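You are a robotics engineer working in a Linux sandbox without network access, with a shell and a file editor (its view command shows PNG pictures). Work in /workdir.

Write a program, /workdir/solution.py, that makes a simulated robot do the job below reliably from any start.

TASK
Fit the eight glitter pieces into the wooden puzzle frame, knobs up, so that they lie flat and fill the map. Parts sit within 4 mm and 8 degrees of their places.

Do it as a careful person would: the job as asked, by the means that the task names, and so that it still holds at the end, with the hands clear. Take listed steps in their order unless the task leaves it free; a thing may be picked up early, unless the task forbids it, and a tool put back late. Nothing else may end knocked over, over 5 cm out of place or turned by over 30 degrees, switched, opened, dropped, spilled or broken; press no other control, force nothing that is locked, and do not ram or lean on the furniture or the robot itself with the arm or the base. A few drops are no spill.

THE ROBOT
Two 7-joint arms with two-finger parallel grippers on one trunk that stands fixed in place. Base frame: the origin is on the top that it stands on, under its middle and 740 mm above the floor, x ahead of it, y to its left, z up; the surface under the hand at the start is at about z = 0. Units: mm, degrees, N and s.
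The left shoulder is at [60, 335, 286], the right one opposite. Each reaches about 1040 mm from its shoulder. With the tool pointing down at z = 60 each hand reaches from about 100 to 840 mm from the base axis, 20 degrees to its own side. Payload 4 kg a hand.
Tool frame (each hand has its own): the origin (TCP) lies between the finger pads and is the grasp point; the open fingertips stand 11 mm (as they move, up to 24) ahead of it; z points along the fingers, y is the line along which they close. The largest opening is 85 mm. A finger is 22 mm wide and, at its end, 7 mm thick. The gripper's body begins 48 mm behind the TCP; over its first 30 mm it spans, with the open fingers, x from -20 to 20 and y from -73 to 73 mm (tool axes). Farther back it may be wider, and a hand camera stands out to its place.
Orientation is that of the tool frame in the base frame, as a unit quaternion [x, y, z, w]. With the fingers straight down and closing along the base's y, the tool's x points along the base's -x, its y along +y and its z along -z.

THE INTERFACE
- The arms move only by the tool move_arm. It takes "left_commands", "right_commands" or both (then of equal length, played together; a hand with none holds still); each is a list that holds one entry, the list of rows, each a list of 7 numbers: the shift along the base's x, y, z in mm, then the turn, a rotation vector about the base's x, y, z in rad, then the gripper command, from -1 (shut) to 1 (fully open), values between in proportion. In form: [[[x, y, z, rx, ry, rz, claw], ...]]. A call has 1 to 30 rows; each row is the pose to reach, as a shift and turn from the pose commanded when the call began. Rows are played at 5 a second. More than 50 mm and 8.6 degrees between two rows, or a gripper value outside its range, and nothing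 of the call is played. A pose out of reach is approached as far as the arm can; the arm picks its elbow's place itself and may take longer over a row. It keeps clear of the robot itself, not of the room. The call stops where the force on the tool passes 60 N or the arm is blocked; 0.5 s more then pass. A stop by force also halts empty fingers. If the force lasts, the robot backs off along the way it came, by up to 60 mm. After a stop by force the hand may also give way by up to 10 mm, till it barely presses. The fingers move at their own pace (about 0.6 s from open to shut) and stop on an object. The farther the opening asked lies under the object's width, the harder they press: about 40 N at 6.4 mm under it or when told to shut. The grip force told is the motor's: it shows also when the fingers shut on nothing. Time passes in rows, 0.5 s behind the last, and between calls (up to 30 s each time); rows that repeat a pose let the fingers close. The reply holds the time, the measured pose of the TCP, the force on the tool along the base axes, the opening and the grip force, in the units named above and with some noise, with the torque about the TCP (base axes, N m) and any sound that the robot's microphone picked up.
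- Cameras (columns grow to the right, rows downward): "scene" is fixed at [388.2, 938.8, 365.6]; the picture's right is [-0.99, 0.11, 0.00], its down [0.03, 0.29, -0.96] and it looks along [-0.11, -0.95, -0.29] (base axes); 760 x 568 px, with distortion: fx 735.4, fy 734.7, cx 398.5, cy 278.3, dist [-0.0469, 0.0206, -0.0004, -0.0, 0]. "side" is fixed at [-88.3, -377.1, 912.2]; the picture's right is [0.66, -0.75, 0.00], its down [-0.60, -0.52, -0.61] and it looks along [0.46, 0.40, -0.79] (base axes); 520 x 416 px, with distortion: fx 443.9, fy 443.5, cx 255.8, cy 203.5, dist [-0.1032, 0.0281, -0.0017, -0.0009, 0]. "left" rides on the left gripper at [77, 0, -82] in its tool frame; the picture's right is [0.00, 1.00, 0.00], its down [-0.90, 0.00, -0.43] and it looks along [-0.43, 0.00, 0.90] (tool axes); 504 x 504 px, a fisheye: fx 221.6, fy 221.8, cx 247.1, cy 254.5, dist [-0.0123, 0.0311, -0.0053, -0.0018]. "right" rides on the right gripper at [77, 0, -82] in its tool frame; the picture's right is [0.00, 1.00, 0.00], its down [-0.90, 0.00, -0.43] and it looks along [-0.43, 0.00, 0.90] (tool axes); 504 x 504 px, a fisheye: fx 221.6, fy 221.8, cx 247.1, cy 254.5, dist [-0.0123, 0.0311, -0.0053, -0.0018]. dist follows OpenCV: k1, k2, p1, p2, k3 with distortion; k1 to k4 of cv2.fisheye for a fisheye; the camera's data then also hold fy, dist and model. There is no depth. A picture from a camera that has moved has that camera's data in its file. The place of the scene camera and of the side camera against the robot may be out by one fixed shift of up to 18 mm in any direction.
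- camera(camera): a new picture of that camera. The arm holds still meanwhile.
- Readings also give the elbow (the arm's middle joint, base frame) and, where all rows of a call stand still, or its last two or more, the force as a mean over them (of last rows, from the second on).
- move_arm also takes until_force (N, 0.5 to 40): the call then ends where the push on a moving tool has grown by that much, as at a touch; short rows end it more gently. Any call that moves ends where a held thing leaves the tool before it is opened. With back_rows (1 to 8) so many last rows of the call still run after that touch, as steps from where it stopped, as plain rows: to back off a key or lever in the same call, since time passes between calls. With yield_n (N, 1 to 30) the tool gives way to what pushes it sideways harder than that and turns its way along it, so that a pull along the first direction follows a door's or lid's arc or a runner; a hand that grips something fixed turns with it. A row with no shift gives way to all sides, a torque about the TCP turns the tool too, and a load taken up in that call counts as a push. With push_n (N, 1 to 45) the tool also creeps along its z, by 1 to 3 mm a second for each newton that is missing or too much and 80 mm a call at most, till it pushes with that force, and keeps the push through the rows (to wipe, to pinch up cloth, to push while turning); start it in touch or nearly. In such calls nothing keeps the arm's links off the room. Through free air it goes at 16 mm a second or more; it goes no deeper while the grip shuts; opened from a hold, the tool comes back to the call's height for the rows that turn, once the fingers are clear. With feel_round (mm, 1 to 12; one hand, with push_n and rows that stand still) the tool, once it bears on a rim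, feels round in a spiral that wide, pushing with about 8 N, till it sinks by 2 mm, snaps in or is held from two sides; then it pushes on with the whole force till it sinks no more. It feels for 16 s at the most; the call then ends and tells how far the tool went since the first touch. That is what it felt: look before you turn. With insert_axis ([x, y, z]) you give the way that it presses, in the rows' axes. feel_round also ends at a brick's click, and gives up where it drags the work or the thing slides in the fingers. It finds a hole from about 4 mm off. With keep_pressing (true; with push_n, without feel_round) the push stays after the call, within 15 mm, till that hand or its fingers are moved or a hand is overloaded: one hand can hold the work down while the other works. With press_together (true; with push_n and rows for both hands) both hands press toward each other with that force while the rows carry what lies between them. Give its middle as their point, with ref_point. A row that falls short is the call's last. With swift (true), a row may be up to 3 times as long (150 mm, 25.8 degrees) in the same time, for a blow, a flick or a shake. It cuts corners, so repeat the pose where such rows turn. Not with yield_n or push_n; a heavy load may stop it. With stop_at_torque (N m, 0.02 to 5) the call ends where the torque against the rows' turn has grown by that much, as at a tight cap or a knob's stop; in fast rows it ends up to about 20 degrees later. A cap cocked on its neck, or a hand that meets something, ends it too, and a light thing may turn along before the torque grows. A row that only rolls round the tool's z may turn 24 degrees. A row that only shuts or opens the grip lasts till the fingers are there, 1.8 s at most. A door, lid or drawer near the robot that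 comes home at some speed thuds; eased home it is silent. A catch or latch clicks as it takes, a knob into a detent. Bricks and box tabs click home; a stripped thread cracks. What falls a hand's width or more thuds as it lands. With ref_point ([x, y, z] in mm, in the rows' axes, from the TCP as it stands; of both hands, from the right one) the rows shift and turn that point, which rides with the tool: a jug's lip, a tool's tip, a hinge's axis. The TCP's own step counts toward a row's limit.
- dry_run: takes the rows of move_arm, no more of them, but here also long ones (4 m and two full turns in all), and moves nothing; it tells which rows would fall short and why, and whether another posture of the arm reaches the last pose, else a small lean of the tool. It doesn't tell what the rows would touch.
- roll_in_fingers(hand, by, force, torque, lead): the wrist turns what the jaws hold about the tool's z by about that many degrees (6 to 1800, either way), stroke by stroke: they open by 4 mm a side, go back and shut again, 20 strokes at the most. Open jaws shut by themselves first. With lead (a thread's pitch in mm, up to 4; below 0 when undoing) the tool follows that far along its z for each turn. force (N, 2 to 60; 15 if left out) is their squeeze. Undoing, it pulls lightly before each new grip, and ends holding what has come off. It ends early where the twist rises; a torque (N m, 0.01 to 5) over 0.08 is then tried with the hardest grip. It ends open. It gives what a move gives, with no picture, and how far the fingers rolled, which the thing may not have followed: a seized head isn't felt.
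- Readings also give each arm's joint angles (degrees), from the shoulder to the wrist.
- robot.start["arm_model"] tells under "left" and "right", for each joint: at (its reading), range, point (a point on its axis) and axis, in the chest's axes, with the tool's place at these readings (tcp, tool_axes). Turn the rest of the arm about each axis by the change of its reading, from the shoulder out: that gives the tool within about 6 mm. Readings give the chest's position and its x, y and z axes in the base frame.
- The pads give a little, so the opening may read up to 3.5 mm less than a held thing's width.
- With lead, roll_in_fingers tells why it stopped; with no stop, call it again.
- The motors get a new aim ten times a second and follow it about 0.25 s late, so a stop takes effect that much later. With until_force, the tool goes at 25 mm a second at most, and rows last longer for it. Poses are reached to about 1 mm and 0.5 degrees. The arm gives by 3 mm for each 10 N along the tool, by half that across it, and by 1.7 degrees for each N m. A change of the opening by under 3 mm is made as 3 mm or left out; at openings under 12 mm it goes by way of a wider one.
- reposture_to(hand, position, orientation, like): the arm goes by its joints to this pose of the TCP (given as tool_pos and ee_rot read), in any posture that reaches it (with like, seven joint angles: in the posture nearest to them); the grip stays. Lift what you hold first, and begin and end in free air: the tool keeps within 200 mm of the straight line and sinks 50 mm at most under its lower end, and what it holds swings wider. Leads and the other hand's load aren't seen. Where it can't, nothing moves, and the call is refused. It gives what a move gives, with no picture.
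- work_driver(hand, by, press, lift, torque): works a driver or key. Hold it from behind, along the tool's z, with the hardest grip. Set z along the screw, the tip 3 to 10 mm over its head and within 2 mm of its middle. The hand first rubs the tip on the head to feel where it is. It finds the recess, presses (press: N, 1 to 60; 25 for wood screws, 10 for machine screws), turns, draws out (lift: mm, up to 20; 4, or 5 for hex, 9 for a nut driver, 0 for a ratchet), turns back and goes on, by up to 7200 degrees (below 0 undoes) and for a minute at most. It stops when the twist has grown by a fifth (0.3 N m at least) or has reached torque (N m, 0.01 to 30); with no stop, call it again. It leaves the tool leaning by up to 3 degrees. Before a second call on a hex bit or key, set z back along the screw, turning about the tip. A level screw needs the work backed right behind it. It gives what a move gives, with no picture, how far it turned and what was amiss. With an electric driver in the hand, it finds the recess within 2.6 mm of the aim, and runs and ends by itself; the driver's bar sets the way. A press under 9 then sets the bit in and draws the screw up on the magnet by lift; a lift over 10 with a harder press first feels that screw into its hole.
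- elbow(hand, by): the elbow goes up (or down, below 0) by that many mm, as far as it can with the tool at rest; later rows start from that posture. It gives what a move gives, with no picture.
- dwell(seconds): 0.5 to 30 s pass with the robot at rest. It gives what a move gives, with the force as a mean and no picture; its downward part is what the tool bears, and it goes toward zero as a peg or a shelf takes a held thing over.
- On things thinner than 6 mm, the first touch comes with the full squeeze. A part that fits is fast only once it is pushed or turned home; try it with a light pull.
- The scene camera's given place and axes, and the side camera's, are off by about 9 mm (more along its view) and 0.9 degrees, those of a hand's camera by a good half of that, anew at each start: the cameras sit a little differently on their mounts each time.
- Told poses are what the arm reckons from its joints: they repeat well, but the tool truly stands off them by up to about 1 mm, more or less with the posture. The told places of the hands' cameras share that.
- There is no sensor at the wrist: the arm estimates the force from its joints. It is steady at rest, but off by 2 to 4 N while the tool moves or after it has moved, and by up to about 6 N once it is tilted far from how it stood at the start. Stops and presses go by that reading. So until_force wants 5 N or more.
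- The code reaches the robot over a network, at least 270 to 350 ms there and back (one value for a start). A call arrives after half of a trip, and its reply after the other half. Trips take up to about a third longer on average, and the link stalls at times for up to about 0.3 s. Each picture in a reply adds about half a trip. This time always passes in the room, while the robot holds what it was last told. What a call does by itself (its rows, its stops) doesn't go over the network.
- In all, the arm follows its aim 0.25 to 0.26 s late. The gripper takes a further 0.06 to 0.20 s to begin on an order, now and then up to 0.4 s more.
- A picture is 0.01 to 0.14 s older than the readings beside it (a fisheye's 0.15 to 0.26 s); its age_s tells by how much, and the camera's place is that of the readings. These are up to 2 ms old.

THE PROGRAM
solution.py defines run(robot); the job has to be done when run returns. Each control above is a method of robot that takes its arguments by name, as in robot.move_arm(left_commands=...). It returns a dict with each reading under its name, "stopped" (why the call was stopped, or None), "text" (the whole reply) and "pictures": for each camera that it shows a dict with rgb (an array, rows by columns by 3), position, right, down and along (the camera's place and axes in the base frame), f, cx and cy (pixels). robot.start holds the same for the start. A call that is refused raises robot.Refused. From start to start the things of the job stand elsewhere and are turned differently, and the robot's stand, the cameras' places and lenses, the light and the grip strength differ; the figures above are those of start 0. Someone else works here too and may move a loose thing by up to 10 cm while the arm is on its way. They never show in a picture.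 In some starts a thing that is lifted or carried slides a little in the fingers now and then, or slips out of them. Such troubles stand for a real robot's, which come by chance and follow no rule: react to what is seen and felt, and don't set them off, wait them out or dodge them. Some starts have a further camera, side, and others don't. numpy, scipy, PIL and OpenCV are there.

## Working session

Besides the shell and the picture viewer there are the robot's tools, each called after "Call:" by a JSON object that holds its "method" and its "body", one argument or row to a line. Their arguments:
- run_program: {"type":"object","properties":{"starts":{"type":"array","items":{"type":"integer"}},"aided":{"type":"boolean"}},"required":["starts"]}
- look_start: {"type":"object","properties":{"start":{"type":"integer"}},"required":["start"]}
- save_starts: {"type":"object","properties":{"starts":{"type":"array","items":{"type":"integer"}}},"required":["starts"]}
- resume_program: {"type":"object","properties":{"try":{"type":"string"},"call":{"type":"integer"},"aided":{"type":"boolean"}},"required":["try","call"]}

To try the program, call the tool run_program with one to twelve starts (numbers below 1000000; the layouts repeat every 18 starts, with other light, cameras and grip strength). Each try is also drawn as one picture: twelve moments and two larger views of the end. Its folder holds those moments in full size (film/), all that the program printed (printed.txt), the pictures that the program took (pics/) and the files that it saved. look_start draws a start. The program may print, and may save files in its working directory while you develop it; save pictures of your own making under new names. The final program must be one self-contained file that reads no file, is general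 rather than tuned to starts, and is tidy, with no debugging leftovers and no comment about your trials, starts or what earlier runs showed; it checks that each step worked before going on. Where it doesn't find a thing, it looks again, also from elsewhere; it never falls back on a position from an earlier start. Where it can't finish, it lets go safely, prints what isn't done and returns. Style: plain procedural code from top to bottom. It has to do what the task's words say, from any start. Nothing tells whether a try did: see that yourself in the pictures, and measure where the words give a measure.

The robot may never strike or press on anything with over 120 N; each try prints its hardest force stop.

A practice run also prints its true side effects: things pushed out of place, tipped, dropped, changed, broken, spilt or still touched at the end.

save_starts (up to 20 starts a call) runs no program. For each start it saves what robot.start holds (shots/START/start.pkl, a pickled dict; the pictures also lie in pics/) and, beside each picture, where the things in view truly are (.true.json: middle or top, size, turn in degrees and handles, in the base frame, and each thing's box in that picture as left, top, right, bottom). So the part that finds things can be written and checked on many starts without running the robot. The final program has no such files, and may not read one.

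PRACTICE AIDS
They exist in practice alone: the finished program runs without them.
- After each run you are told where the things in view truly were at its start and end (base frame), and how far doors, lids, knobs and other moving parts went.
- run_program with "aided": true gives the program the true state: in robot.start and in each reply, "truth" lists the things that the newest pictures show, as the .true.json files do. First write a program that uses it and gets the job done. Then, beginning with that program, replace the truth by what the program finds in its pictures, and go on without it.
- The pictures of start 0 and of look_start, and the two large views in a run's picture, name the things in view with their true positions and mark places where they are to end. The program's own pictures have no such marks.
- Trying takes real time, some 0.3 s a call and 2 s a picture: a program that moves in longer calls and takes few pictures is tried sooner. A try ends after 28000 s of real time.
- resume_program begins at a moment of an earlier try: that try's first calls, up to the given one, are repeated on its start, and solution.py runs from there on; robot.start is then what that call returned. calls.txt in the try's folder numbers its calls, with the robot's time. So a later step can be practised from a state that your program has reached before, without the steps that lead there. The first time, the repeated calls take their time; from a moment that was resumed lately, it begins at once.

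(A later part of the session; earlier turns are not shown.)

```bash
cd /workdir/w; cat src/4_motion.py; cat src/9_dev.py; cat src/8_exp.py
```

```text
# ---------------------------------------------------------------- the arms

UPPER_ARM, FOREARM, WRIST_TO_TCP = 420.8, 314.5, 310.0
TIP = 24.3
HAND_BALLS = np.array([(77, 0, -82, 26), (60, 25, -175, 28), (60, -25, -175, 28), (-48, 0, -110, 26),
                       (0, 30, -45, 28), (0, -30, -45, 28), (0, 0, -80, 46), (0, 0, -140, 46), (0, 0, -200, 48),
                       (0, 0, -255, 48), (0, 0, -310, 55)], float)
FINGER_BALLS = np.array([(x, y, z, 6) for x in (-6, 6) for y in (-19, 19) for z in (17, 5, -7)], float)
ROBOT_RODS = [((60, 330, 0), (60, 332, 300), 50), ((60, -330, 0), (60, -332, 300), 50), ((0, 0, 0), (0, 0, 30), 55),
              ((-110, 0, 97), (62, 0, 97), 32), ((0, 0, 100), (-210, 0, 700), 22)]
PARKED = np.array([0.0, -8.0, 0.0, 68.0, 0.0, 105.0, 0.0])
CARRY_TOP = 72.0
HOVER = THICK + 2.0


class Setback(Exception):
    """A step that did not work out; the job goes on with a fresh look."""


def told_tool(hand):
    pose = shift(*S.reading[hand + "_tool_pos"])
    pose[:3, :3] = Rotation.from_quat(S.reading[hand + "_ee_rot"]).as_matrix()
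    return pose


def tool_of(hand):
    """The tool's pose as its camera's place implies it, which is a little off the told one."""
    return shift(*S.offset[hand]) @ told_tool(hand)


def joints_of(hand):
    return np.array(S.reading[hand + "_joint angles"], float)


def shoulder_of(hand):
    return np.array([60.0, 330.0 * SIDE[hand], 286.0])


def forward(hand, q):
    """The tool's pose and the elbow's place at these joint angles, to about a centimetre."""
    side = SIDE[hand]
    elbow = shift(*shoulder_of(hand)) @ turn(z=-side * q[0]) @ turn(y=q[1]) @ turn(z=side * q[2]) @ shift(z=UPPER_ARM)
    wrist = elbow @ turn(y=q[3]) @ turn(z=side * q[4]) @ shift(z=FOREARM)
    return wrist @ turn(y=q[5]) @ turn(z=side * q[6] + 180) @ shift(z=WRIST_TO_TCP), elbow[:3, 3]


def inverse(hand, tool, swivel):
    """Joint angles for a tool pose, with the elbow up and swung inward by swivel; None if out of reach."""
    side = SIDE[hand]
    wrist = apply(tool, [0, 0, -WRIST_TO_TCP]) - shoulder_of(hand)
    cosine = (wrist @ wrist - UPPER_ARM ** 2 - FOREARM ** 2) / (2 * UPPER_ARM * FOREARM)
    if abs(cosine) > 1:
        return None
    bend = np.degrees(np.arccos(cosine))
    x, y, z = apply(turn(z=side * swivel) @ shift(z=UPPER_ARM) @ turn(y=bend), [0, 0, FOREARM])
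    if abs(y) >= length(wrist[:2]):
        return None
    out = np.sqrt(wrist[:2] @ wrist[:2] - y ** 2)
    lift = np.degrees(np.arctan2(out, wrist[2]) - np.arctan2(x, z))
    swing = np.degrees(np.arctan2(wrist[1], wrist[0]) - np.arctan2(y, out))
    rest = between(turn(z=swing) @ turn(y=lift) @ turn(z=side * swivel) @ turn(y=bend), tool @ turn(z=180))
    roll, pitch, last = np.degrees([np.arctan2(rest[1, 2], rest[0, 2]), np.arccos(np.clip(rest[2, 2], -1, 1)),
                                    np.arctan2(rest[2, 1], -rest[2, 0])])
    return np.array([-side * swing, lift, swivel, bend, side * roll, pitch, side * last])


def room_round(points, radii):
    """The least free room between these balls and the robot's own stands or the edges of the known space."""
    room = [points[:, 1] - S.right_limit, S.front_limit - points[:, 0]]
    for a, b, radius in ROBOT_RODS:
        way = np.subtract(b, a)
        part = np.clip((points - a) @ way / (way @ way), 0, 1)
        room.append(length(points - a - part[:, None] * way) - radius)
    return (np.array(room) - radii).min()


def hand_room(tool):
    return room_round(apply(tool, HAND_BALLS[:, :3]), HAND_BALLS[:, 3])


def posture(hand, tool):
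    """How awkward a tool pose is for an arm (infinite if it won't do), and the joint angles to take."""
    best = (np.inf, None)
    room = hand_room(tool)
    for swivel in (0, 20, 40) if room > 4 else ():
        q = inverse(hand, tool, swivel)
        if q is None or not (22 < q[3] < 141 and 13 < q[5] < 110 and abs(q[4]) < 100 and abs(q[6]) < 166):
            continue
        if swivel and room_round(forward(hand, q)[1][None], 70) < 0:
            continue
        cost = swivel / 25 + sum(max(0, x) for x in ((30 - room) / 8, (q[3] - 135) / 6, (45 - q[3]) / 10,
                                                     (22 - q[5]) / 5, (abs(q[6]) - 145) / 10))
        if cost < best[0]:
            best = (cost, q)
    return best


def keep(reading):
    S.reading = reading
    return reading["stopped"]


def follow_aim(hand, aim, stopped):
    """Rows count from the pose last commanded, and the tool scatters round that; keep an estimate of it."""
    off = untwist(between(aim, told_tool(hand)))
    S.aim[hand] = aim @ twist(off if stopped or length(off) > 3 else 0.2 * off)


def move(hand, goal, step=40.0, **options):
    """Move the tool straight to a pose. Gives the reason if it stopped short."""
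    start, aim = S.aim[hand], shift(*-S.offset[hand]) @ goal
    way = aim[:3, 3] - start[:3, 3]
    angle = Rotation.from_matrix(aim[:3, :3] @ start[:3, :3].T).as_rotvec()
    count = int(min(30, max(length(way) / step, np.degrees(length(angle)) / 5) + 1))
    rows = [[*(way * k / count).tolist(), *(angle * k / count).tolist(), S.claw[hand]] for k in range(1, count + 1)]
    stopped = keep(S.robot.move_arm(**{hand + "_commands": [rows]}, **options))
    follow_aim(hand, aim, stopped)
    return stopped


def must_move(hand, goal, **options):
    stopped = move(hand, goal, **options)
    if stopped:
        raise Setback("the %s arm stopped: %s" % (hand, stopped))


def set_opening(hand, width):
    claw = float(np.clip(width / 42.5 - 1, -1, 1))
    if claw != S.claw[hand]:
        S.claw[hand] = claw
        keep(S.robot.move_arm(**{hand + "_commands": [[[0.0] * 6 + [claw]] * 2]}))


def way_is_free(hand, postures):
    """Whether hand, elbow and load stay clear while the joints go straight from one posture to the next."""
    for a, b in zip(postures, postures[1:]):
        path = [forward(hand, a + (b - a) * s) for s in np.linspace(0, 1, 25)]
        rooms = []
        for tool, elbow in path:
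            room = min(hand_room(tool), room_round(elbow[None], 60))
            if S.held:
                room = min(room, room_round(apply(tool @ S.held.pose, at_height(OUTLINE[S.held.name], 0.0)), 5))
            rooms.append(room)
        heights = [tool[2, 3] for tool, _ in path]
        if min(rooms) < min(rooms[0], rooms[-1], 20) - 3 or min(heights) < min(heights[0], heights[-1], 125) - 8:
            return False
    return True


def swing_to(hand, tool, q):
    aim = shift(*-S.offset[hand]) @ tool
    try:
        stopped = keep(S.robot.reposture_to(hand=hand, position=aim[:3, 3].tolist(), like=q.tolist(),
                                            orientation=Rotation.from_matrix(aim[:3, :3]).as_quat().tolist()))
    except S.robot.Refused as refusal:
        raise Setback("the %s arm can't get there: %s" % (hand, refusal))
    follow_aim(hand, aim, stopped)
    if stopped:
        raise Setback("the %s arm stopped: %s" % (hand, stopped))


def rise(hand, z=100.0):
    tool = tool_of(hand)
    if tool[2, 3] < z - 8:
        must_move(hand, shift(z=z - tool[2, 3]) @ tool, step=10)


def travel(hand, tool, q=None):
    """Take a hand through free air to a pose, the other one out of its way."""
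    other = "left" if hand == "right" else "right"
    if q is not PARKED:
        park(other)
        S.hand = hand
    q = posture(hand, tool)[1] if q is None else q
    if q is None:
        raise Setback("a pose is out of the %s arm's reach" % hand)
    if not S.held:
        rise(hand)
    now = joints_of(hand)
    hub = inverse(hand, shift(400, 130 * SIDE[hand], 125) @ DOWN, 0)
    leave, arrive = np.r_[hub[:6], now[6]], np.r_[hub[:6], q[6]]
    routes = ([], [arrive], [leave], [leave, arrive])
    for via in next((route for route in routes if way_is_free(hand, [now, *route, q])), routes[-1]):
        swing_to(hand, forward(hand, via)[0], via)
    swing_to(hand, tool, q)


def park(hand):
    if length(tool_of(hand)[:3, 3] - forward(hand, PARKED)[0][:3, 3]) > 30:
        travel(hand, forward(hand, PARKED)[0], PARKED)


def look(hand):
    keep(S.robot.dwell(seconds=0.5))
    view = make_view(hand, S.robot.camera(camera=hand)["pictures"][hand], S.reading[hand + "_width"])
    S.offset[hand] += 0.4 * (view.tool - tool_of(hand))[:3, 3]
    return view


def look_from_above(hand, xy, z, wrist=None, lean=(0, 0)):
    """A picture of a place from about the height z, with the last joint near the angle wrist."""
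    wrist = joints_of(hand)[6] if wrist is None else wrist
    options = []
    for angle, x, y in itertools.product(range(0, 360, 15), (0, 60, 120), (-70, 0, 70)):
        tool = shift(xy[0] + x, xy[1] + y, z) @ turn(z=angle) @ shift(x=45) @ turn(*lean) @ DOWN
        cost, q = posture(hand, tool)
        if q is not None:
            options.append((cost + np.hypot(x, y) / 30 + abs(q[6] - wrist) / 20, tool, q))
    if not options:
        raise Setback("the %s hand can't get above a place" % hand)
    travel(hand, *min(options, key=lambda option: option[0])[1:])
    return look(hand)




# ---- development logging
import pickle as _pk, time as _tm, traceback as _tb, os as _os
np.set_printoptions(precision=2, suppress=True, linewidth=220)
_log = open("log.txt", "w"); _N = [0]; _V = []
def trace(*a):
    print("%4.0f" % S.reading["time"], *a, file=_log, flush=True)
def _wrap(name, after):
    f = globals()[name]
    def g(*a, **k):
        r = f(*a, **k); after(r, *a, **k); return r
    globals()[name] = g
def _after_look(v, hand):
    import sys
    v.n = len(_V)
    _V.append(dict(hand=hand, pic=v.lens, tool=v.tool, read=told_tool(hand), opening=v.opening, by=sys._getframe(2).f_code.co_name + "/" + sys._getframe(3).f_code.co_name, frame=getattr(S, "frame", None), loose=dict(S.loose), inside=dict(S.seated),
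                   held=S.held and (S.held.name, S.held.pose), mount=dict(S.mount), time=S.reading["time"], q=joints_of(hand)))
_wrap("look", _after_look)
def _after_fit(r, views, name, pose, *a, **k):
    import sys
    by = sys._getframe(2).f_code.co_name
    if by not in ("search_piece", "<genexpr>", "measure_held"):
        trace("   fit", by, name, [getattr(v, "n", -1) for v in views], "share %.2f" % r[1], untwist(between(pose, r[0])))
_wrap("fit", _after_fit)
def _after_move(r, hand, goal, *a, **k):
    import sys
    f = sys._getframe(2)
    if f.f_code.co_name in ("must_move", "hold_at"): f = f.f_back
    trace("      move", f.f_code.co_name, hand[0], untwist(between(goal, tool_of(hand))), np.array(S.reading[hand + "_contact_force"]), (r or "")[:90])
_wrap("move", _after_move)
_wrap("swing_to", lambda r, hand, tool, q: trace("      swing", hand[0], tool[:3, 3].round(), q.round(), joints_of(hand).round()))
_run = run
def run(robot):
    t0 = _tm.time(); c0 = _tm.process_time()
    try:
        _run(robot)
    except BaseException:
        _tb.print_exc(file=_log); _log.flush(); raise
    finally:
        trace("END real %.0f cpu %.0f" % (_tm.time() - t0, _tm.process_time() - c0))
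        _pk.dump(_V, open("views.pkl", "wb"))


# ---- experiment: repeated insertions with deliberate offsets
_feel_in = feel_in
_rng = np.random.default_rng(1)
def _rel(aim): return untwist(between(S.frame @ aim, tool_of(S.hand) @ S.held.pose))
def feel_in(aim):
    hand = S.hand
    if S.held.name in ("gulf", "south-east") and not getattr(S, "exp_" + S.held.name[0], 0):
        setattr(S, "exp_" + S.held.name[0], 1)
        for k in range(6):
            off = shift(*spin(np.array([1.3, 0.0]), 60 * k + 20)) @ turn(z=0.4 * (-1) ** k)
            hold_at(aim @ off, HOVER, step=3)
            hold_at(aim @ off, -3, step=1.0, until_force=5)
            trace("EXP touch", k, _rel(aim))
            if height_over_floor() > 3:
                t = S.reading["time"]
                r = S.robot.move_arm(**{hand + "_commands": [[[0.0] * 6 + [-1.0]] * 2]}, push_n=6, feel_round=3 if k % 2 else 2)
                keep(r); follow_aim(hand, S.aim[hand], True)
                trace("EXP feel", round(S.reading["time"] - t, 1), _rel(aim), r[hand + "_contact_force"], r["stopped"], "|", r["text"][:420].replace("\n", " "))
            move(hand, shift(z=HOVER + 1 - height_over_floor()) @ tool_of(hand), step=2)
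            look_while_holding(False)
    return _feel_in(aim)
_next = next_step
def next_step():
    return _next() if len(S.seated) < 4 else False
```

```bash
cd /workdir/w; cat src/5_task.py
```

```text
# ---------------------------------------------------------------- keeping track of frame and pieces

def place_of(name):
    """Where a piece belongs, in the frame's axes."""
    return shift(*HOME[name], SEATED_TOP)


def misfit(name, pose):
    """How far the outline of a piece at a pose in the frame is from its place at most: sideways, and upward."""
    corners = at_height(OUTLINE[name], 0.0)
    off = apply(pose, corners) - apply(place_of(name), corners)
    return length(off[:, :2]).max(), off[:, 2].max()


def all_poses(but=None):
    poses = {**S.loose, **{name: S.frame @ pose for name, pose in S.seated.items()}}
    return {name: pose for name, pose in poses.items() if name != but}


def over_frame(point, margin=0.0):
    return bool(np.all(np.abs(apply(np.linalg.inv(S.frame), [*point[:2], FRAME_TOP])[:2]) < FRAME_HALF + margin))


def company(name, pose):
    """What a piece at this pose lies against."""
    sideways, upward = misfit(name, between(S.frame, pose))
    return ["frame", *S.seated] if sideways < 5 and upward < 5 else []


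def note(name, pose):
    """Book a piece as loose at a pose; with no pose, as not known."""
    if name in all_poses():
        S.last_seen[name] = all_poses()[name][:2, 3]
    S.loose.pop(name, None)
    S.seated.pop(name, None)
    if pose is not None:
        S.loose[name] = pose
        S.right_limit = min(S.right_limit, pose[1, 3] - 90)
        S.front_limit = max(S.front_limit, pose[0, 3] + 90)


def find_pieces(views, **area):
    """Search the views for the pieces whose places are not known, and book those that show clearly."""
    finds = []
    for view in views:
        for spot in knobs_in(view, **area):
            distance = length(spot - eye_of(view)[:2, 3])
            if distance < 520:
                name, pose, share, score = search_piece(view, spot, PIECES, FRAME_TOP + 5 if over_frame(spot) else LYING_TOP)
                if share > 0.55 and share + score > 1.05:
                    finds.append((share + score - distance / 3000, name, pose))
    for _, name, pose in sorted(finds, key=lambda find: -find[0]):
        known = all_poses()
        if name not in known and all(length(pose[:2, 3] - other[:2, 3]) > 25 for other in known.values()):
            note(name, pose)


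def level_spots(view):
    """Places well inside the work board: it is pink, where the table is yellow."""
    centre, half, cell = np.array([410.0, 0.0]), np.array([220.0, 420.0]), 5.0
    flat, in_view = from_above(view, centre, half, cell, 8.0)
    board = (in_view & (flat[..., 2] > 0.89 * flat[..., 1])).astype(np.uint8)
    board = cv2.morphologyEx(board, cv2.MORPH_CLOSE, np.ones((5, 5), np.uint8))
    inner = cv2.distanceTransform(np.pad(board, 1), cv2.DIST_L2, 3)[1:-1, 1:-1] * cell > 35
    return list(centre - half + 4 * cell * np.argwhere(inner[::4, ::4])[:, ::-1])


def overview(hand, y=230.0, z=300.0):
    travel(hand, shift(400, SIDE[hand] * y, z) @ turn(z=SIDE[hand] * (15 + max(0, y - 230) / 4)) @ DOWN)
    return look(hand)


def find_frame(hand):
    for y in (100.0, 230.0, -50.0):
        pose, share = search_frame(overview(hand, y, 260.0))
        if share > 0.6:
            S.frame = pose
            return
    raise Setback("the frame is not to be seen")


def search_for(name):
    """Look for a piece where it was last, then from more and more places."""
    hands = sorted(SIDE, key=lambda hand: tool_of(hand)[2, 3])
    if name in S.last_seen:
        xy = S.last_seen.pop(name)
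        find_pieces([look_from_above(hands[0], xy, 160)], centre=xy, half=(180.0, 180.0), count=14)
    for (y, z), hand in itertools.product(((230.0, 300.0), (60.0, 220.0), (340.0, 200.0)), hands):
        if name not in all_poses():
            find_pieces([overview(hand, y, z)])
    if name not in all_poses():
        raise Setback("the %s piece is not to be seen" % name)


def calibrate(hand):
    """Find how a hand's camera really sits, from views of the frame with the hand turned and leaned."""
    S.mount[hand] = np.eye(4)
    wide = overview(hand)
    views = [look_from_above(hand, S.frame[:2, 3], z, wrist, lean) for z, wrist, lean in (
        (140, 135, (0, 0)), (150, 70, (0, 18)), (110, 0, (0, 0)), (150, -60, (0, -15)), (140, -130, (0, 0)))]
    pose, share = search_frame(views[-1])
    if share < 0.6:
        S.frame = None
        raise Setback("the frame is not where it was")
    S.frame, _ = fit(views, None, pose, [10, 10, 10, 3, 3, 3], (16, 14, 12, 9, 6, 4, 3, 2, 2, 2), calibrate=True)
    if any(fit([view], None, S.frame, [0.2, 0.2, 0.2, 0.03, 0.03, 0.03], (2, 2))[1] < 0.75 for view in views):
        raise Setback("the %s camera could not be calibrated" % hand)
    S.wide_views[hand] = wide
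    S.spots += level_spots(wide)
    if len(S.wide_views) == len(SIDE):
        find_pieces(S.wide_views.values())


def refit_frame(views, hiding):
    """Follow the frame in new views; search for it if it has been moved."""
    pose, share = fit(views, None, S.frame, [3, 3, 3, 0.7, 0.7, 1], (7, 5, 4, 3, 2, 2), hiding)
    if share < 0.6:
        pose, share = search_frame(views[-1])
        pose, share = fit(views, None, pose, [3, 3, 3, 1, 1, 2], (5, 4, 3, 2, 2),
                          {**hiding, **{name: pose @ seat for name, seat in S.seated.items()}})
    if share < 0.6:
        S.inspected = False
        raise Setback("the frame is not where it was")
    S.frame = pose


def inspect():
    """Measure the frame and the pieces in it from two places, and book those that lie flat in their places."""
    hand = S.hand
    views = [look_from_above(hand, apply(S.frame, [x, 0, 0])[:2], 105) for x in (-55, 55)]
    try:
        refit_frame(views, all_poses())
    except Setback:
        find_frame(hand)
        raise
    for name, pose in all_poses().items():
        if not company(name, pose):
            continue
        pose, share = fit_piece(views, name, pose)
        sideways, upward = misfit(name, between(S.frame, pose))
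        trace("   seen", name, "share %.2f side %.1f up %.1f" % (share, sideways, upward))
        note(name, pose if share > 0.55 else None)
        if share > 0.55 and sideways < 3.5 and upward < 3.0:
            level = place_of(name) @ twist(untwist(between(S.frame @ place_of(name), pose)) * [1, 1, 0, 0, 0, 1])
            pose, _ = fit(views, name, S.frame @ level, [1, 1, 0.15, 0.1, 0.1, 1.5], (3, 2, 2), among=company(name, pose))
            note(name, None)
            S.seated[name] = between(S.frame, pose)
    S.inspected = True


# ---------------------------------------------------------------- picking up

def grip_at(angle, lean):
    """The tool's pose on a knob, in the piece's axes."""
    return shift(z=2.0 + 11 * abs(np.sin(np.radians(lean)))) @ turn(z=angle) @ turn(y=lean) @ DOWN @ shift(z=-TIP)


def room_among_things(tool, name):
    """The least free room between the hand and the frame or the other pieces."""
    balls = np.vstack([HAND_BALLS[:6], FINGER_BALLS])
    points = apply(tool, balls[:, :3])
    local = apply(np.linalg.inv(S.frame), points)
    room = [length(np.maximum(np.column_stack([np.abs(local[:, :2]) - FRAME_HALF, local[:, 2]]), 0))]
    for pose in all_poses(but=name).values():
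        local = apply(np.linalg.inv(pose), points)
        room.append(np.hypot(np.maximum(length(local[:, :2]) - KNOB_RADIUS, 0), np.maximum(local[:, 2] - KNOB_HIGH, 0)))
    return (np.array(room) - balls[:, 3]).min()


def reach_cost(hand, tool):
    """How awkward it is to work at a tool pose and to come down to it from above."""
    (low, q), (high, above) = posture(hand, tool), posture(hand, shift(z=65) @ tool)
    if q is None or above is None or abs(q[6] - above[6]) > 90:
        return np.inf
    return max(low, high)


def plan_grasp(name):
    """Choose hand and grip for a piece. direct tells whether that grip can also put it in its place."""
    pose, goal = all_poses()[name], S.frame @ place_of(name)
    options = []
    for hand, angle, lean in itertools.product(SIDE, range(0, 360, 10), (0, 8, 16, 24, 32, -8, -16, -24, -32)):
        grip = grip_at(angle, lean)
        cost = reach_cost(hand, pose @ grip)
        if cost == np.inf:
            continue
        cost += max(0, 3 - room_among_things(pose @ grip, name)) + abs(lean) / (6 if lean > 0 else 3)
        cost += 0.7 * (hand != S.hand) + S.grips_tried.count((name, hand, angle // 60))
        seen = apply(np.linalg.inv(grip), at_height(RIM[name][0], 0.0))
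        placing = reach_cost(hand, goal @ grip) + 8 * np.mean((seen[:, 0] < 0) & (np.abs(seen[:, 1]) < 24))
        direct = lean == 0 and placing < 8
        options.append((cost + (placing if direct else 9), hand, grip, direct, angle))
    if not options:
        raise Setback("the %s piece is out of reach" % name)
    _, hand, grip, direct, angle = min(options, key=lambda option: option[0])
    S.grips_tried.append((name, hand, angle // 60))
    return hand, grip, direct


def fit_piece(views, name, pose):
    """Refine a piece's pose, trying a fresh search round its knob if the edges don't match."""
    slack, reaches = [3, 3, 4, 5, 5, 4], (4, 3, 3, 2, 2)
    results = [fit(views, name, pose, slack, wide + reaches, among=company(name, pose)) for wide in ((), (6, 5))]
    if max(share for _, share in results) < 0.75:
        guess = search_piece(views[-1], pose[:2, 3], [name], pose[2, 3])[1]
        results.append(fit(views, name, guess, slack, reaches, among=company(name, guess)))
    return max(results, key=lambda result: result[1])


def check_place(views, name):
    """Book the pose of the piece under the hand; look round for it if it isn't there."""
    expected = all_poses()[name]
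    pose, share = fit_piece(views, name, expected)
    note(name, pose if share > 0.6 else None)
    if share <= 0.6:
        find_pieces(views[-1:], centre=expected[:2, 3], half=(160.0, 160.0), count=10)
    if share <= 0.6 or length(pose[:3, 3] - expected[:3, 3]) > 20 or length(untwist(between(expected, pose))[3:]) > 14:
        raise Setback("the %s piece is not where it was" % name)
    return pose


def side_step(hand, above):
    """A pose near the one above a grip from which the camera sees the piece at another angle."""
    cost, q = posture(hand, above)
    for x, y in ((-100, 0), (-80, 50), (-80, -50), (-50, 0), (0, 60), (0, -60)):
        way = apply(above, [x, y, 0]) - above[:3, 3]
        tool = shift(*way[:2], 10) @ above
        other_cost, other = posture(hand, tool)
        if other_cost < cost + 3 and np.abs(other - q).max() < 45 and other[2] == q[2]:
            return tool
    return above


def pick_up(name, hand, grip):
    travel(hand, side_step(hand, shift(z=65) @ all_poses()[name] @ grip))
    set_opening(hand, 85)
    views = [look(hand)]
    pose = check_place(views, name)
    must_move(hand, shift(z=65) @ pose @ grip, step=25)
    must_move(hand, pose @ shift(z=KNOB_HIGH + 10) @ grip, step=10)
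    views.append(look(hand))
    pose = check_place(views, name)
    set_opening(hand, 30)
    must_move(hand, pose @ shift(z=KNOB_HIGH + 4) @ grip)
    must_move(hand, pose @ grip, step=3, until_force=8)
    set_opening(hand, 0)
    if not 8 < S.reading[hand + "_width"] < 16:
        raise Setback("the fingers did not shut on the knob of the %s piece" % name)
    view = look(hand)
    in_hand = between(view.tool, pose)
    in_hand[1, 3] = 0.0
    S.held = SimpleNamespace(name=name, pose=in_hand, views=[])
    note(name, None)
    must_move(hand, shift(z=10) @ view.tool, step=3)
    must_move(hand, shift(z=max(30, CARRY_TOP - pose[2, 3])) @ view.tool, step=10)
    measure_held(look(hand))


def measure_held(view, learn=True):
    """Check how the piece sits in the fingers. Height and tilt are known from the pick-up, unless it has slid."""
    held, view = S.held, from_tool(view)
    if view.opening < 8:
        raise Setback("the %s piece slipped out of the fingers" % held.name)
    firm, loose, reaches = [1, 1, 0.1, 0.15, 0.15, 1.5], [3, 3, 4, 6, 6, 4], (3, 3, 2, 2)
    pose, share = fit([view], held.name, held.pose, firm, reaches)
    free, free_share = max((fit([view], held.name, held.pose, loose, wide + reaches) for wide in ((), (8, 6, 5, 4))),
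                           key=lambda result: result[1])
    trace("   held %.2f %.2f" % (share, free_share), untwist(between(held.pose, pose)), untwist(between(held.pose, free)))
    if free_share < 0.5:
        raise Setback("the %s piece can't be made out in the fingers" % held.name)
    if share < free_share - 0.25:
        trace("SLID")
        held.pose, held.views = free, [view]
    elif learn:
        held.views.append(view)
        held.pose, _ = fit(held.views, held.name, held.pose, firm, reaches)


def tool_for(pose):
    """The tool's pose that puts the held piece at a pose."""
    return pose @ np.linalg.inv(S.held.pose)


def clear_hand():
    """Open the fingers a little, draw them straight back off the knob, and rise."""
    hand = S.hand
    if S.claw[hand] < 1:
        set_opening(hand, 26)
        must_move(hand, tool_of(hand) @ shift(z=-22), step=5)
        set_opening(hand, 85)
    rise(hand)


def let_go():
    note(S.held.name, tool_of(S.hand) @ S.held.pose)
    S.held = None
    clear_hand()


def set_aside():
    """Put the held piece down on a free spot of the board, from where it can be taken to its place."""
    name, hand = S.held.name, S.hand
    goal = S.frame @ place_of(name)
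    placers = [h for h in SIDE if any(reach_cost(h, goal @ grip_at(a, 0)) < 5 for a in range(0, 360, 30))] or list(SIDE)
    things = [apply(S.frame, at_height(FRAME_CORNERS, 0.0))[:, :2]]
    things += [apply(pose, at_height(OUTLINE[other], 0.0))[:, :2] for other, pose in S.loose.items()]
    options = []
    for xy in S.spots:
        next_reach = min(abs(length(xy - shoulder_of(h)[:2]) - 470) for h in placers)
        for angle in range(0, 360, 30) if next_reach < 190 else ():
            pose = shift(*xy, LYING_TOP) @ turn(z=angle)
            outline = spin(RIM[name][0][::5], angle) + xy
            room = min(outside_by(thing, outline).min() for thing in things)
            if room > 8:
                cost = reach_cost(hand, tool_for(pose)) + max(0, 30 - room) / 5 + max(0, next_reach - 100) / 30
                options.append((cost + length(xy - tool_of(hand)[:2, 3]) / 400, pose))
    cost, pose = min(options, key=lambda option: option[0], default=(np.inf, None))
    if cost == np.inf:
        raise Setback("no free spot for the %s piece" % name)
    travel(hand, shift(z=CARRY_TOP - LYING_TOP) @ tool_for(pose))
    measure_held(look(hand))
    must_move(hand, shift(z=14) @ tool_for(pose), step=10, until_force=8)
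    move(hand, shift(z=-14) @ tool_for(pose), step=1.5, until_force=5)
    let_go()


# ---------------------------------------------------------------- fitting in

def roomiest_pose(name, reach):
    """The pose near a piece's place with the most room all round it, in the frame's axes, and that room."""
    others = [apply(pose, at_height(OUTLINE[other], 0.0))[:, :2] for other, pose in S.seated.items()
              if length(HOME[other] - HOME[name]) < 110]
    points = RIM[name][0]

    def gaps(v):
        outline = spin(points, v[2]) + HOME[name] + v[:2]
        return np.min([-outside_by(RECESS, outline)] + [outside_by(other, outline) for other in others], axis=0)

    def cost(v):
        return np.log(np.exp(-5 * np.minimum(gaps(v), 1.6)).sum()) / 5 + 0.01 * (v @ v) + max(0, length(v[:2]) - reach)

    simplex = np.vstack([np.zeros(3), 0.5 * np.eye(3)])
    v = minimize(cost, np.zeros(3), method="Nelder-Mead", options={"initial_simplex": simplex, "xatol": 0.02, "fatol": 0.005}).x
    return shift(*v[:2]) @ place_of(name) @ turn(z=v[2]), gaps(v).min()


def look_while_holding(learn):
    view = look(S.hand)
    measure_held(view, learn)
    refit_frame([view], {**all_poses(), S.held.name: view.tool @ S.held.pose})


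def height_over_floor():
    return between(S.frame @ place_of(S.held.name), tool_of(S.hand) @ S.held.pose)[2, 3]


def hold_at(pose, height, **options):
    """Bring the held piece to a height over a pose in the frame."""
    return move(S.hand, tool_for(S.frame @ shift(z=height) @ pose), **options)


def feel_in(aim):
    """Lower the held piece until it touches; where it meets an edge, try again a little to the side."""
    for k in range(8):
        pose = aim @ shift(*spin(np.array([0.35 * np.sqrt(k), 0.0]), 137.5 * k))
        hold_at(pose, HOVER, step=3)
        hold_at(pose, -3, step=1.0, until_force=5)
        trace("touch", S.held.name, k, "height", round(height_over_floor(), 2),
              untwist(between(S.frame @ aim, tool_of(S.hand) @ S.held.pose)), S.reading[S.hand + "_contact_force"])
        if height_over_floor() < 3:
            return True
    hold_at(aim, HOVER, step=3)
    return False


def put_in():
    name, hand = S.held.name, S.hand
    aim, room = roomiest_pose(name, 2.0)
    trace("room", round(room, 2), untwist(between(place_of(name), aim)))
    travel(hand, shift(z=CARRY_TOP - FRAME_TOP) @ tool_for(S.frame @ aim))
    look_while_holding(learn=True)
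    S.inspected = False
    hold_at(aim, 30, step=10)
    hold_at(aim, HOVER + 1, step=4, until_force=8)
    for _ in range(2):
        look_while_holding(learn=False)
        if feel_in(aim):
            break
    else:
        raise Setback("the %s piece does not go in" % name)
    open_sides = RIM[name][1][~np.isin(MEETS[name], ["frame", *S.seated])].sum(axis=0)
    hold_at(shift(*-0.3 * open_sides / max(1, length(open_sides))) @ place_of(name), height_over_floor() + 0.5, step=0.7)
    let_go()


# ---------------------------------------------------------------- the job

def recover():
    """After a setback: put down what is held, or note where it fell, and get the hand clear."""
    if S.held and S.reading[S.hand + "_width"] < 8:
        S.last_seen[S.held.name] = tool_of(S.hand)[:2, 3]
        S.held, S.inspected = None, False
    if S.held:
        rise(S.hand, 105)
        set_aside()
    clear_hand()


def work_on(name):
    if name not in S.loose:
        search_for(name)
    hand, grip, direct = plan_grasp(name)
    trace("handle", name, hand, "direct", direct, round(heading(grip)), "lean", round(tilt(grip)), all_poses()[name][:3, 3], round(tilt(all_poses()[name])))
    pick_up(name, hand, grip)
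    if direct:
        put_in()
    else:
        set_aside()


def next_step():
    """Do the next thing that is needed; False if nothing is left to try."""
    todo = [name for name in PIECES if name not in S.seated and S.turns[name] < 8]
    if S.held or S.claw[S.hand] < 1:
        recover()
    elif S.frame is None:
        find_frame(S.hand)
    elif len(S.wide_views) < len(SIDE):
        calibrate(next(hand for hand in SIDE if hand not in S.wide_views))
        trace("mount", S.hand, untwist(S.mount[S.hand]), untwist(S.frame), S.offset)
    elif not S.inspected:
        inspect()
        trace("seated", {n[:1] + n[-4:]: untwist(between(place_of(n), p))[[0, 1, 5]].round(1).tolist() for n, p in S.seated.items()})
    elif todo:
        name = min(todo, key=lambda name: not (name in S.loose and over_frame(S.loose[name][:2, 3])))
        S.turns[name] += 1
        work_on(name)
    else:
        return False
    return True


def run(robot):
    S.robot, S.reading, S.hand = robot, robot.start, "left"
    S.claw = {hand: 1.0 for hand in SIDE}
    S.aim = {hand: told_tool(hand) for hand in SIDE}
    S.offset = {hand: np.zeros(3) for hand in SIDE}
    S.mount = {hand: np.eye(4) for hand in SIDE}
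    S.right_limit, S.front_limit = -455.0, 680.0
    S.loose, S.seated, S.last_seen, S.held, S.inspected = {}, {}, {}, None, True
    S.wide_views, S.spots, S.grips_tried, S.turns = {}, [], [], dict.fromkeys(PIECES, 0)

    views = [make_view(hand, robot.start["pictures"][hand], 85.0) for hand in SIDE]
    pose, share = max((search_frame(view) for view in views), key=lambda result: result[1])
    S.frame = pose if share > 0.6 else None

    for _ in range(40):
        try:
            while next_step():
                pass
            break
        except Setback as setback:
            print("Setback:", setback)
            trace("SETBACK", setback)
    for hand in SIDE:
        park(hand)
    left_over = [name for name in PIECES if name not in S.seated]
    print("Not done: " + ", ".join(left_over) if left_over else "All eight pieces lie in the frame.")
```

```bash
cd /workdir; rm w/src/8_exp.py; ls runs; grep -v "^ *[0-9]* *\(move\|swing\|fit\)" runs/009_start0/log.txt | cut -c1-170 | head -120
```

```text
002_start7
003_start0
004_start0
004_start9
005_start9
006_start0
006_start11
006_start14
007_start11
008_start11
009_start0
009_start11
  42 mount left [ 4.29 -0.18 -1.21  0.1   0.65 -0.21] [250.01  19.95  28.3   -0.11  -0.85  10.27] {'left': array([0.23, 0.95, 0.1 ]), 'right': array([0., 0., 0.])}
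  91 mount right [ 2.54  4.1   4.83 -0.51 -0.2  -0.11] [249.44  18.15  26.43  -0.04  -0.84  10.31] {'left': array([0.23, 0.95, 0.1 ]), 'right': array([-0.57, -0.69, -1.08
  91 handle north-east right direct True 160 lean 0 [338.23 233.15  15.8 ] 1
 131    held 0.95 0.97 [ 0.21  0.5  -0.05 -0.    0.01  0.06] [ 0.51  0.35 -0.73  0.36  0.06  0.16]
 131 room 0.67 [-0.42 -0.51  0.    0.    0.   -0.19]
 138    held 0.91 0.91 [ 0.37  0.04  0.   -0.1   0.04  0.4 ] [ 0.39  0.    0.1  -0.71 -0.29  0.23]
 143    held 0.96 0.96 [ 0.15 -0.06  0.03  0.05 -0.03 -0.06] [ 0.04  0.05  0.29  0.08 -0.05  0.03]
 148 touch north-east 0 height -0.1 [ 0.53  0.3  -0.1   0.03  0.05  0.12] [-0.3, -0.8, 1.6]
 162    seen north-east share 0.99 side 0.5 up 0.2
 162 seated {'neast': [-0.2, -0.3, -0.4]}
 162 handle south-east right direct True 60 lean 0 [ 512.82 -303.66   16.06] 0
 199    held 0.83 0.88 [ 0.04 -0.17 -0.04 -0.08 -0.   -0.13] [-0.17 -0.55 -0.54 -1.37 -0.73 -0.04]
 199 room 0.51 [-0.21 -0.1   0.    0.    0.    0.05]
 209    held 0.95 0.98 [-0.13 -0.12  0.08 -0.09  0.07 -0.04] [ 0.11  0.15  1.01 -1.08  0.52  0.03]
 214    held 0.95 0.99 [-0.03 -0.1   0.07 -0.08  0.08  0.01] [ 0.2   0.11  0.8  -0.91  1.19 -0.11]
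 219 EXP touch 0 [ 0.41  0.24  0.11  0.11 -0.    0.46]
 222    held 0.94 1.00 [-0.07 -0.12  0.07 -0.08  0.08 -0.36] [ 0.26  0.16  0.87 -0.69  1.08 -0.5 ]
 226 EXP touch 1 [ 1.18  1.65  9.26  0.02  0.11 -0.28]
 230 EXP feel 4.6 [-0.68  0.76 -0.21  0.22 -0.05 -0.28] [-0.1, -0.5, 1.8] stopped in row 2 (right hand): it sank and bears again, or is held from two sides; the commanded
 233    held 0.96 0.97 [-0.06 -0.16  0.08 -0.01  0.06 -0.24] [ 0.2   0.22  0.93 -0.23  0.39 -0.25]
 239 EXP touch 2 [-0.64  0.67 -0.39  0.19  0.06  0.28]
 242    held 0.96 0.97 [-0.06 -0.15  0.07 -0.03  0.05 -0.24] [ 0.21  0.22  0.89 -0.12  0.49 -0.33]
 248 EXP touch 3 [-0.79 -0.14 -0.55  0.09  0.12 -0.04]
 251    held 0.98 0.99 [-0.03 -0.13  0.08 -0.    0.05 -0.18] [ 0.22  0.26  0.9  -0.08  0.33 -0.2 ]
 256 EXP touch 4 [-0.28 -0.88 -0.3  -0.   -0.05  0.08]
 259    held 0.98 0.99 [-0.03 -0.13  0.08  0.01  0.04 -0.18] [ 0.25  0.3   0.95  0.11  0.56 -0.29]
 265 EXP touch 5 [ 0.36 -0.56 -0.24  0.07  0.1  -0.02]
 268    held 0.99 1.00 [-0.01 -0.12  0.08  0.01  0.04 -0.15] [ 0.25  0.29  0.95  0.15  0.35 -0.2 ]
 273 touch south-east 0 height -0.13 [ 0.12 -0.15 -0.13 -0.16 -0.24 -0.09] [0.0, -0.5, 2.1]
 288    seen south-east share 0.95 side 0.8 up 0.5
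 288    seen north-east share 0.95 side 0.5 up -0.0
 288 seated {'seast': [0.7, -0.1, 0.1], 'neast': [0.2, 0.5, 0.1]}
 288 handle lakes left direct True 0 lean 0 [ 312.1  -189.37   15.39] 1
 320    held 0.85 0.94 [-0.27 -0.11 -0.05  0.02  0.06  0.28] [-0.85 -0.16 -0.99  1.43  0.73 -0.43]
 320 room 0.81 [-1.51 -0.97  0.    0.    0.    0.17]
 329    held 0.98 0.97 [-0.03  0.09  0.01 -0.    0.04 -0.49] [-0.05  0.07  0.29  0.16  0.97 -0.43]
 334    held 0.96 0.99 [-0.05 -0.05  0.02 -0.    0.07  0.01] [ 0.03 -0.    0.39  0.24  0.87 -0.14]
 338 touch lakes 0 height 7.14 [-0.35 -0.5   7.14 -0.13 -0.56 -0.04] [-1.9, 0.9, -2.4]
 342 touch lakes 1 height 0.74 [ 0.1   0.52  0.74  0.18  0.33 -0.04] [0.8, 0.2, -0.5]
 357    seen lakes share 0.91 side 0.5 up 0.2
 357    seen south-east share 0.97 side 0.5 up -0.2
 357    seen north-east share 1.00 side 0.6 up -0.7
 357 seated {'lakes': [-0.1, 0.2, 0.2], 'seast': [0.4, -0.1, 0.1], 'neast': [-0.2, 0.3, 0.1]}
 357 handle gulf left direct True -20 lean 0 [459.46 403.11  15.58] 0
 392    held 0.81 0.92 [-0.02 -0.4  -0.05 -0.04 -0.03  0.39] [-0.44 -0.09 -0.95  0.08 -0.3   0.47]
 392 room 0.55 [0.08 0.19 0.   0.   0.   0.03]
 404    held 0.86 0.90 [-0.01 -0.18  0.   -0.09 -0.03 -2.07] [ 0.02 -0.09 -0.12 -1.41 -0.57 -1.72]
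 409    held 0.87 0.94 [-0.17 -0.    0.02  0.01  0.05 -0.68] [-0.27  0.01 -0.12 -0.27  0.82 -0.47]
 414 EXP touch 0 [ 0.61  0.07 -0.89 -0.21  0.08  0.31]
 418    held 0.85 0.94 [-0.21 -0.11  0.01 -0.02  0.06 -0.74] [-0.41 -0.   -0.29 -0.41  1.08 -0.42]
 422 EXP touch 1 [ 1.02  1.38  7.22  0.41 -0.17 -0.26]
 426 EXP feel 4.2 [ 0.84 -0.49 -0.88 -0.31 -0.22  0.55] [0.0, -0.8, 1.2] stopped in row 2 (left hand): it sank and bears again, or is held from two sides; the commanded p
 429    held 0.92 0.95 [-0.23 -0.07  0.   -0.02  0.07 -0.91] [-0.36  0.01 -0.06  0.13  1.15 -0.83]
 433 EXP touch 2 [-1.01  0.5   7.33 -0.   -0.21  0.53]
 437 EXP feel 4.3 [ 0.15 -0.54 -1.09 -0.26 -0.74  0.75] [0.7, 0.3, 1.6] stopped in row 2 (left hand): it sank and bears again, or is held from two sides; the commanded po
 441    held 0.85 0.94 [-0.27 -0.18  0.02 -0.06  0.09 -1.34] [-0.3  -0.04  0.15 -0.07  1.39 -1.16]
 445 EXP touch 3 [-1.27 -0.71  5.65 -0.09 -0.15 -0.11]
 449 EXP feel 4.0 [ 0.09 -0.56 -1.17  0.13 -0.69  0.69] [-1.8, 1.2, 1.3] stopped in row 2 (left hand): it sank and bears again, or is held from two sides; the commanded p
 452    held 0.91 0.94 [-0.34 -0.01  0.05 -0.02  0.1  -1.63] [-0.28 -0.05  0.15 -0.56  1.21 -1.22]
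 456 EXP touch 4 [-0.02 -1.4   7.81 -0.18 -0.05  0.56]
 460 EXP feel 3.6 [ 0.54 -0.33 -0.99 -0.18 -0.05  0.56] [-1.1, -1.1, 1.5] stopped in row 2 (left hand): it sank and bears again, or is held from two sides; the commanded 
 463    held 0.92 0.95 [-0.31 -0.05  0.02 -0.05  0.08 -1.51] [-0.38  0.05 -0.03 -0.3   0.98 -1.27]
 467 EXP touch 5 [ 1.21 -1.23  7.53 -0.12 -0.05 -0.44]
 472 EXP feel 5.3 [-0.57  0.63 -1.32 -0.3  -0.36  1.4 ] [-0.4, 0.9, 1.3] stopped in row 2 (left hand): it sank and bears again, or is held from two sides; the commanded p
 476    held 0.88 0.95 [-0.38  0.04  0.03 -0.04  0.09 -1.34] [-0.38  0.02  0.12 -0.48  1.04 -0.96]
 479 touch gulf 0 height 6.95 [-0.02 -0.54  6.95 -0.27  0.06 -0.02] [0.7, -1.5, 1.0]
 484 touch gulf 1 height -0.95 [ 0.08  0.31 -0.95  0.15 -0.17  0.09] [-1.0, 1.7, 1.6]
 499    seen gulf share 0.96 side 1.2 up -0.4
 499    seen lakes share 0.88 side 0.5 up -0.3
 499    seen south-east share 0.95 side 0.4 up -0.3
 499    seen north-east share 0.98 side 0.6 up -0.7
 499 seated {'ggulf': [0.0, 0.4, -1.1], 'lakes': [-0.1, 0.5, -0.1], 'seast': [0.2, -0.2, 0.1], 'neast': [-0.2, 0.3, 0.1]}
 505 END real 836 cpu 32
```

```bash
cd /workdir; cat w/vis.py w/tr.py w/lib.py; cat w/src/1_model.py | cut -c1-200 | head -30; nproc
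```

```text
import sys, pickle, numpy as np, cv2
sys.path.insert(0,'/workdir/w'); import lib
np.set_printoptions(precision=2, suppress=True, linewidth=220)
g=lib.load('012345'); globals().update(g)
def load(run):
    V=pickle.load(open(f'/workdir/runs/{run}/views.pkl','rb'))
    return V
def mk(V,i):
    d=V[i]; S.mount=dict(V[-1]['mount'])
    v=make_view(d['hand'],d['pic'],d['opening']); v.d=d; v.n=i
    return v
def draw(v,pieces={},frame=None,k=4,box=None,foot=False,gamma=0.8):
    im=v.lens['rgb']
    im=(255*(im/255.)**gamma).astype(np.uint8)
    im=cv2.resize(im,None,fx=k,fy=k,interpolation=cv2.INTER_CUBIC)
    def pts(pose,xy,z,c):
        uv=(pixels(v,pose,at_height(xy,z))+0.5)*k-0.5
        for p in uv: cv2.circle(im,tuple(np.round(p).astype(int)),1,c,-1)
    if frame is not None: pts(frame,SHORE[0],0.,(255,255,0))
    for n,p in pieces.items():
        pts(p,RIM[n][0],0.,(0,255,0)); pts(p,RING*KNOB_RADIUS,KNOB_HIGH,(255,0,255))
        if foot: pts(p,RIM[n][0],-THICK,(255,0,0))
    if box is not None: im=im[box[1]*k:box[3]*k,box[0]*k:box[2]*k]
    return im
def save(name,im): cv2.imwrite('/tmp/'+name+'.png',im[...,::-1])
import pickle, json, glob
SZ={(54,68):0,(58,64):1,(60,59):2,(68,93):3,(70,62):4,(71,71):5,(72,75):6,(85,93):7}
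def truth(i):
    th={}
    for f in glob.glob(f'/workdir/shots/{i}/pics/*.true.json'):
        for t in json.load(open(f))['things']:
            k=SZ.get((int(t['size'][0]),int(t['size'][1])),t['name'])
            th[k]=t
    return th
def start(i): return pickle.load(open(f'/workdir/shots/{i}/start.pkl','rb'))
import glob
def load(parts='0123'):
    g={}
    src=''.join(open(f).read() for f in sorted(glob.glob('/workdir/w/src/*.py')) if f.split('/')[-1][0] in parts)
    open('/tmp/_lib.py','w').write(src); exec(compile(src,'/tmp/_lib.py','exec'),g); return g
# The puzzle, in the axes of the map (x east, y north). Outlines run anticlockwise.
RECESS = np.array([
    (-123.14, 8.6), (-109.62, -24.95), (-94.18, -40.51), (-81.47, -44.33), (-69.86, -51.16), (-58.2, -53.12),
    (-41.7, -52.54), (-33.67, -61.19), (-27.21, -65.58), (-11.28, -67.61), (-2.85, -81.47), (6.36, -82.7),
    (9.8, -74.48), (16.62, -67.38), (25.56, -61.3), (38.44, -61.77), (44.7, -59.66), (48.11, -54.46),
    (65.71, -51.17), (75.44, -54.51), (87.05, -73.2), (92.05, -75.19), (96.24, -71.82), (95.75, -63.34),
    (85.59, -39.08), (90.41, -28.18), (105.89, -7.63), (105.36, 0.89), (102.17, 7.4), (107.0, 15.76),
    (106.86, 30.09), (117.6, 39.86), (116.34, 49.65), (123.31, 68.18), (120.27, 73.51), (118.47, 81.71),
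    (114.39, 83.65), (109.22, 78.79), (107.22, 63.58), (101.98, 58.15), (91.05, 53.13), (87.49, 44.49),
    (79.89, 41.11), (76.45, 33.45), (69.66, 28.17), (66.69, 27.41), (63.31, 29.15), (62.22, 37.72),
    (55.04, 48.57), (44.53, 53.84), (34.82, 55.53), (24.87, 51.34), (21.21, 58.88), (15.45, 61.28),
    (-0.64, 62.64), (-22.05, 60.4), (-55.03, 60.43), (-84.84, 61.52), (-99.1, 65.61), (-107.12, 65.03),
    (-118.49, 57.02)])
# Each piece: the place of its knob in the finished map, and its outline about that knob.
PIECES = {
    "north-east": ((86.42, 17.84), [
        (-47.96, 20.62), (-38.87, 16.68), (-39.0, 3.66), (-47.66, -0.37), (-45.93, -17.19), (-30.13, -18.11),
        (-25.82, -27.48), (-13.89, -27.21), (-9.85, -18.18), (17.99, -17.25), (14.79, -10.36), (19.81, -1.15),
        (19.36, 12.79), (30.23, 22.57), (28.86, 32.06), (35.98, 50.41), (33.0, 55.22), (31.44, 62.9),
        (28.41, 64.89), (24.1, 62.05), (21.86, 45.26), (15.47, 38.85), (5.07, 34.43), (2.11, 25.78),
        (-5.91, 22.55), (-8.82, 15.19), (-14.17, 10.73), (-18.81, 8.49), (-23.81, 10.3), (-25.07, 19.26),
        (-31.52, 29.63), (-38.98, 33.87), (-47.38, 36.28)]),
    "south-east": ((61.95, -30.40), [
        (-19.5, 12.42), (-28.72, 8.35), (-28.65, -2.06), (-19.66, -6.0), (-19.04, -30.1), (-14.33, -23.27),
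        (3.39, -19.86), (14.14, -23.32), (25.75, -42.29), (30.05, -43.92), (33.57, -40.88), (32.92, -32.63),
        (22.63, -8.4), (29.25, 4.7), (43.19, 23.31), (42.42, 30.17), (15.31, 28.98), (11.05, 19.89),
        (-2.57, 20.21), (-6.17, 29.02), (-21.36, 29.96)]),
    "lakes": ((8.18, 34.94), [
        (-21.67, 8.43), (-31.03, 4.22), (-31.33, -7.59), (-21.44, -11.76), (-23.0, -30.58), (-6.53, -32.77),
        (-2.71, -23.42), (11.32, -23.57), (15.14, -33.72), (31.32, -34.6), (29.5, -16.56), (38.55, -12.43),
2
```

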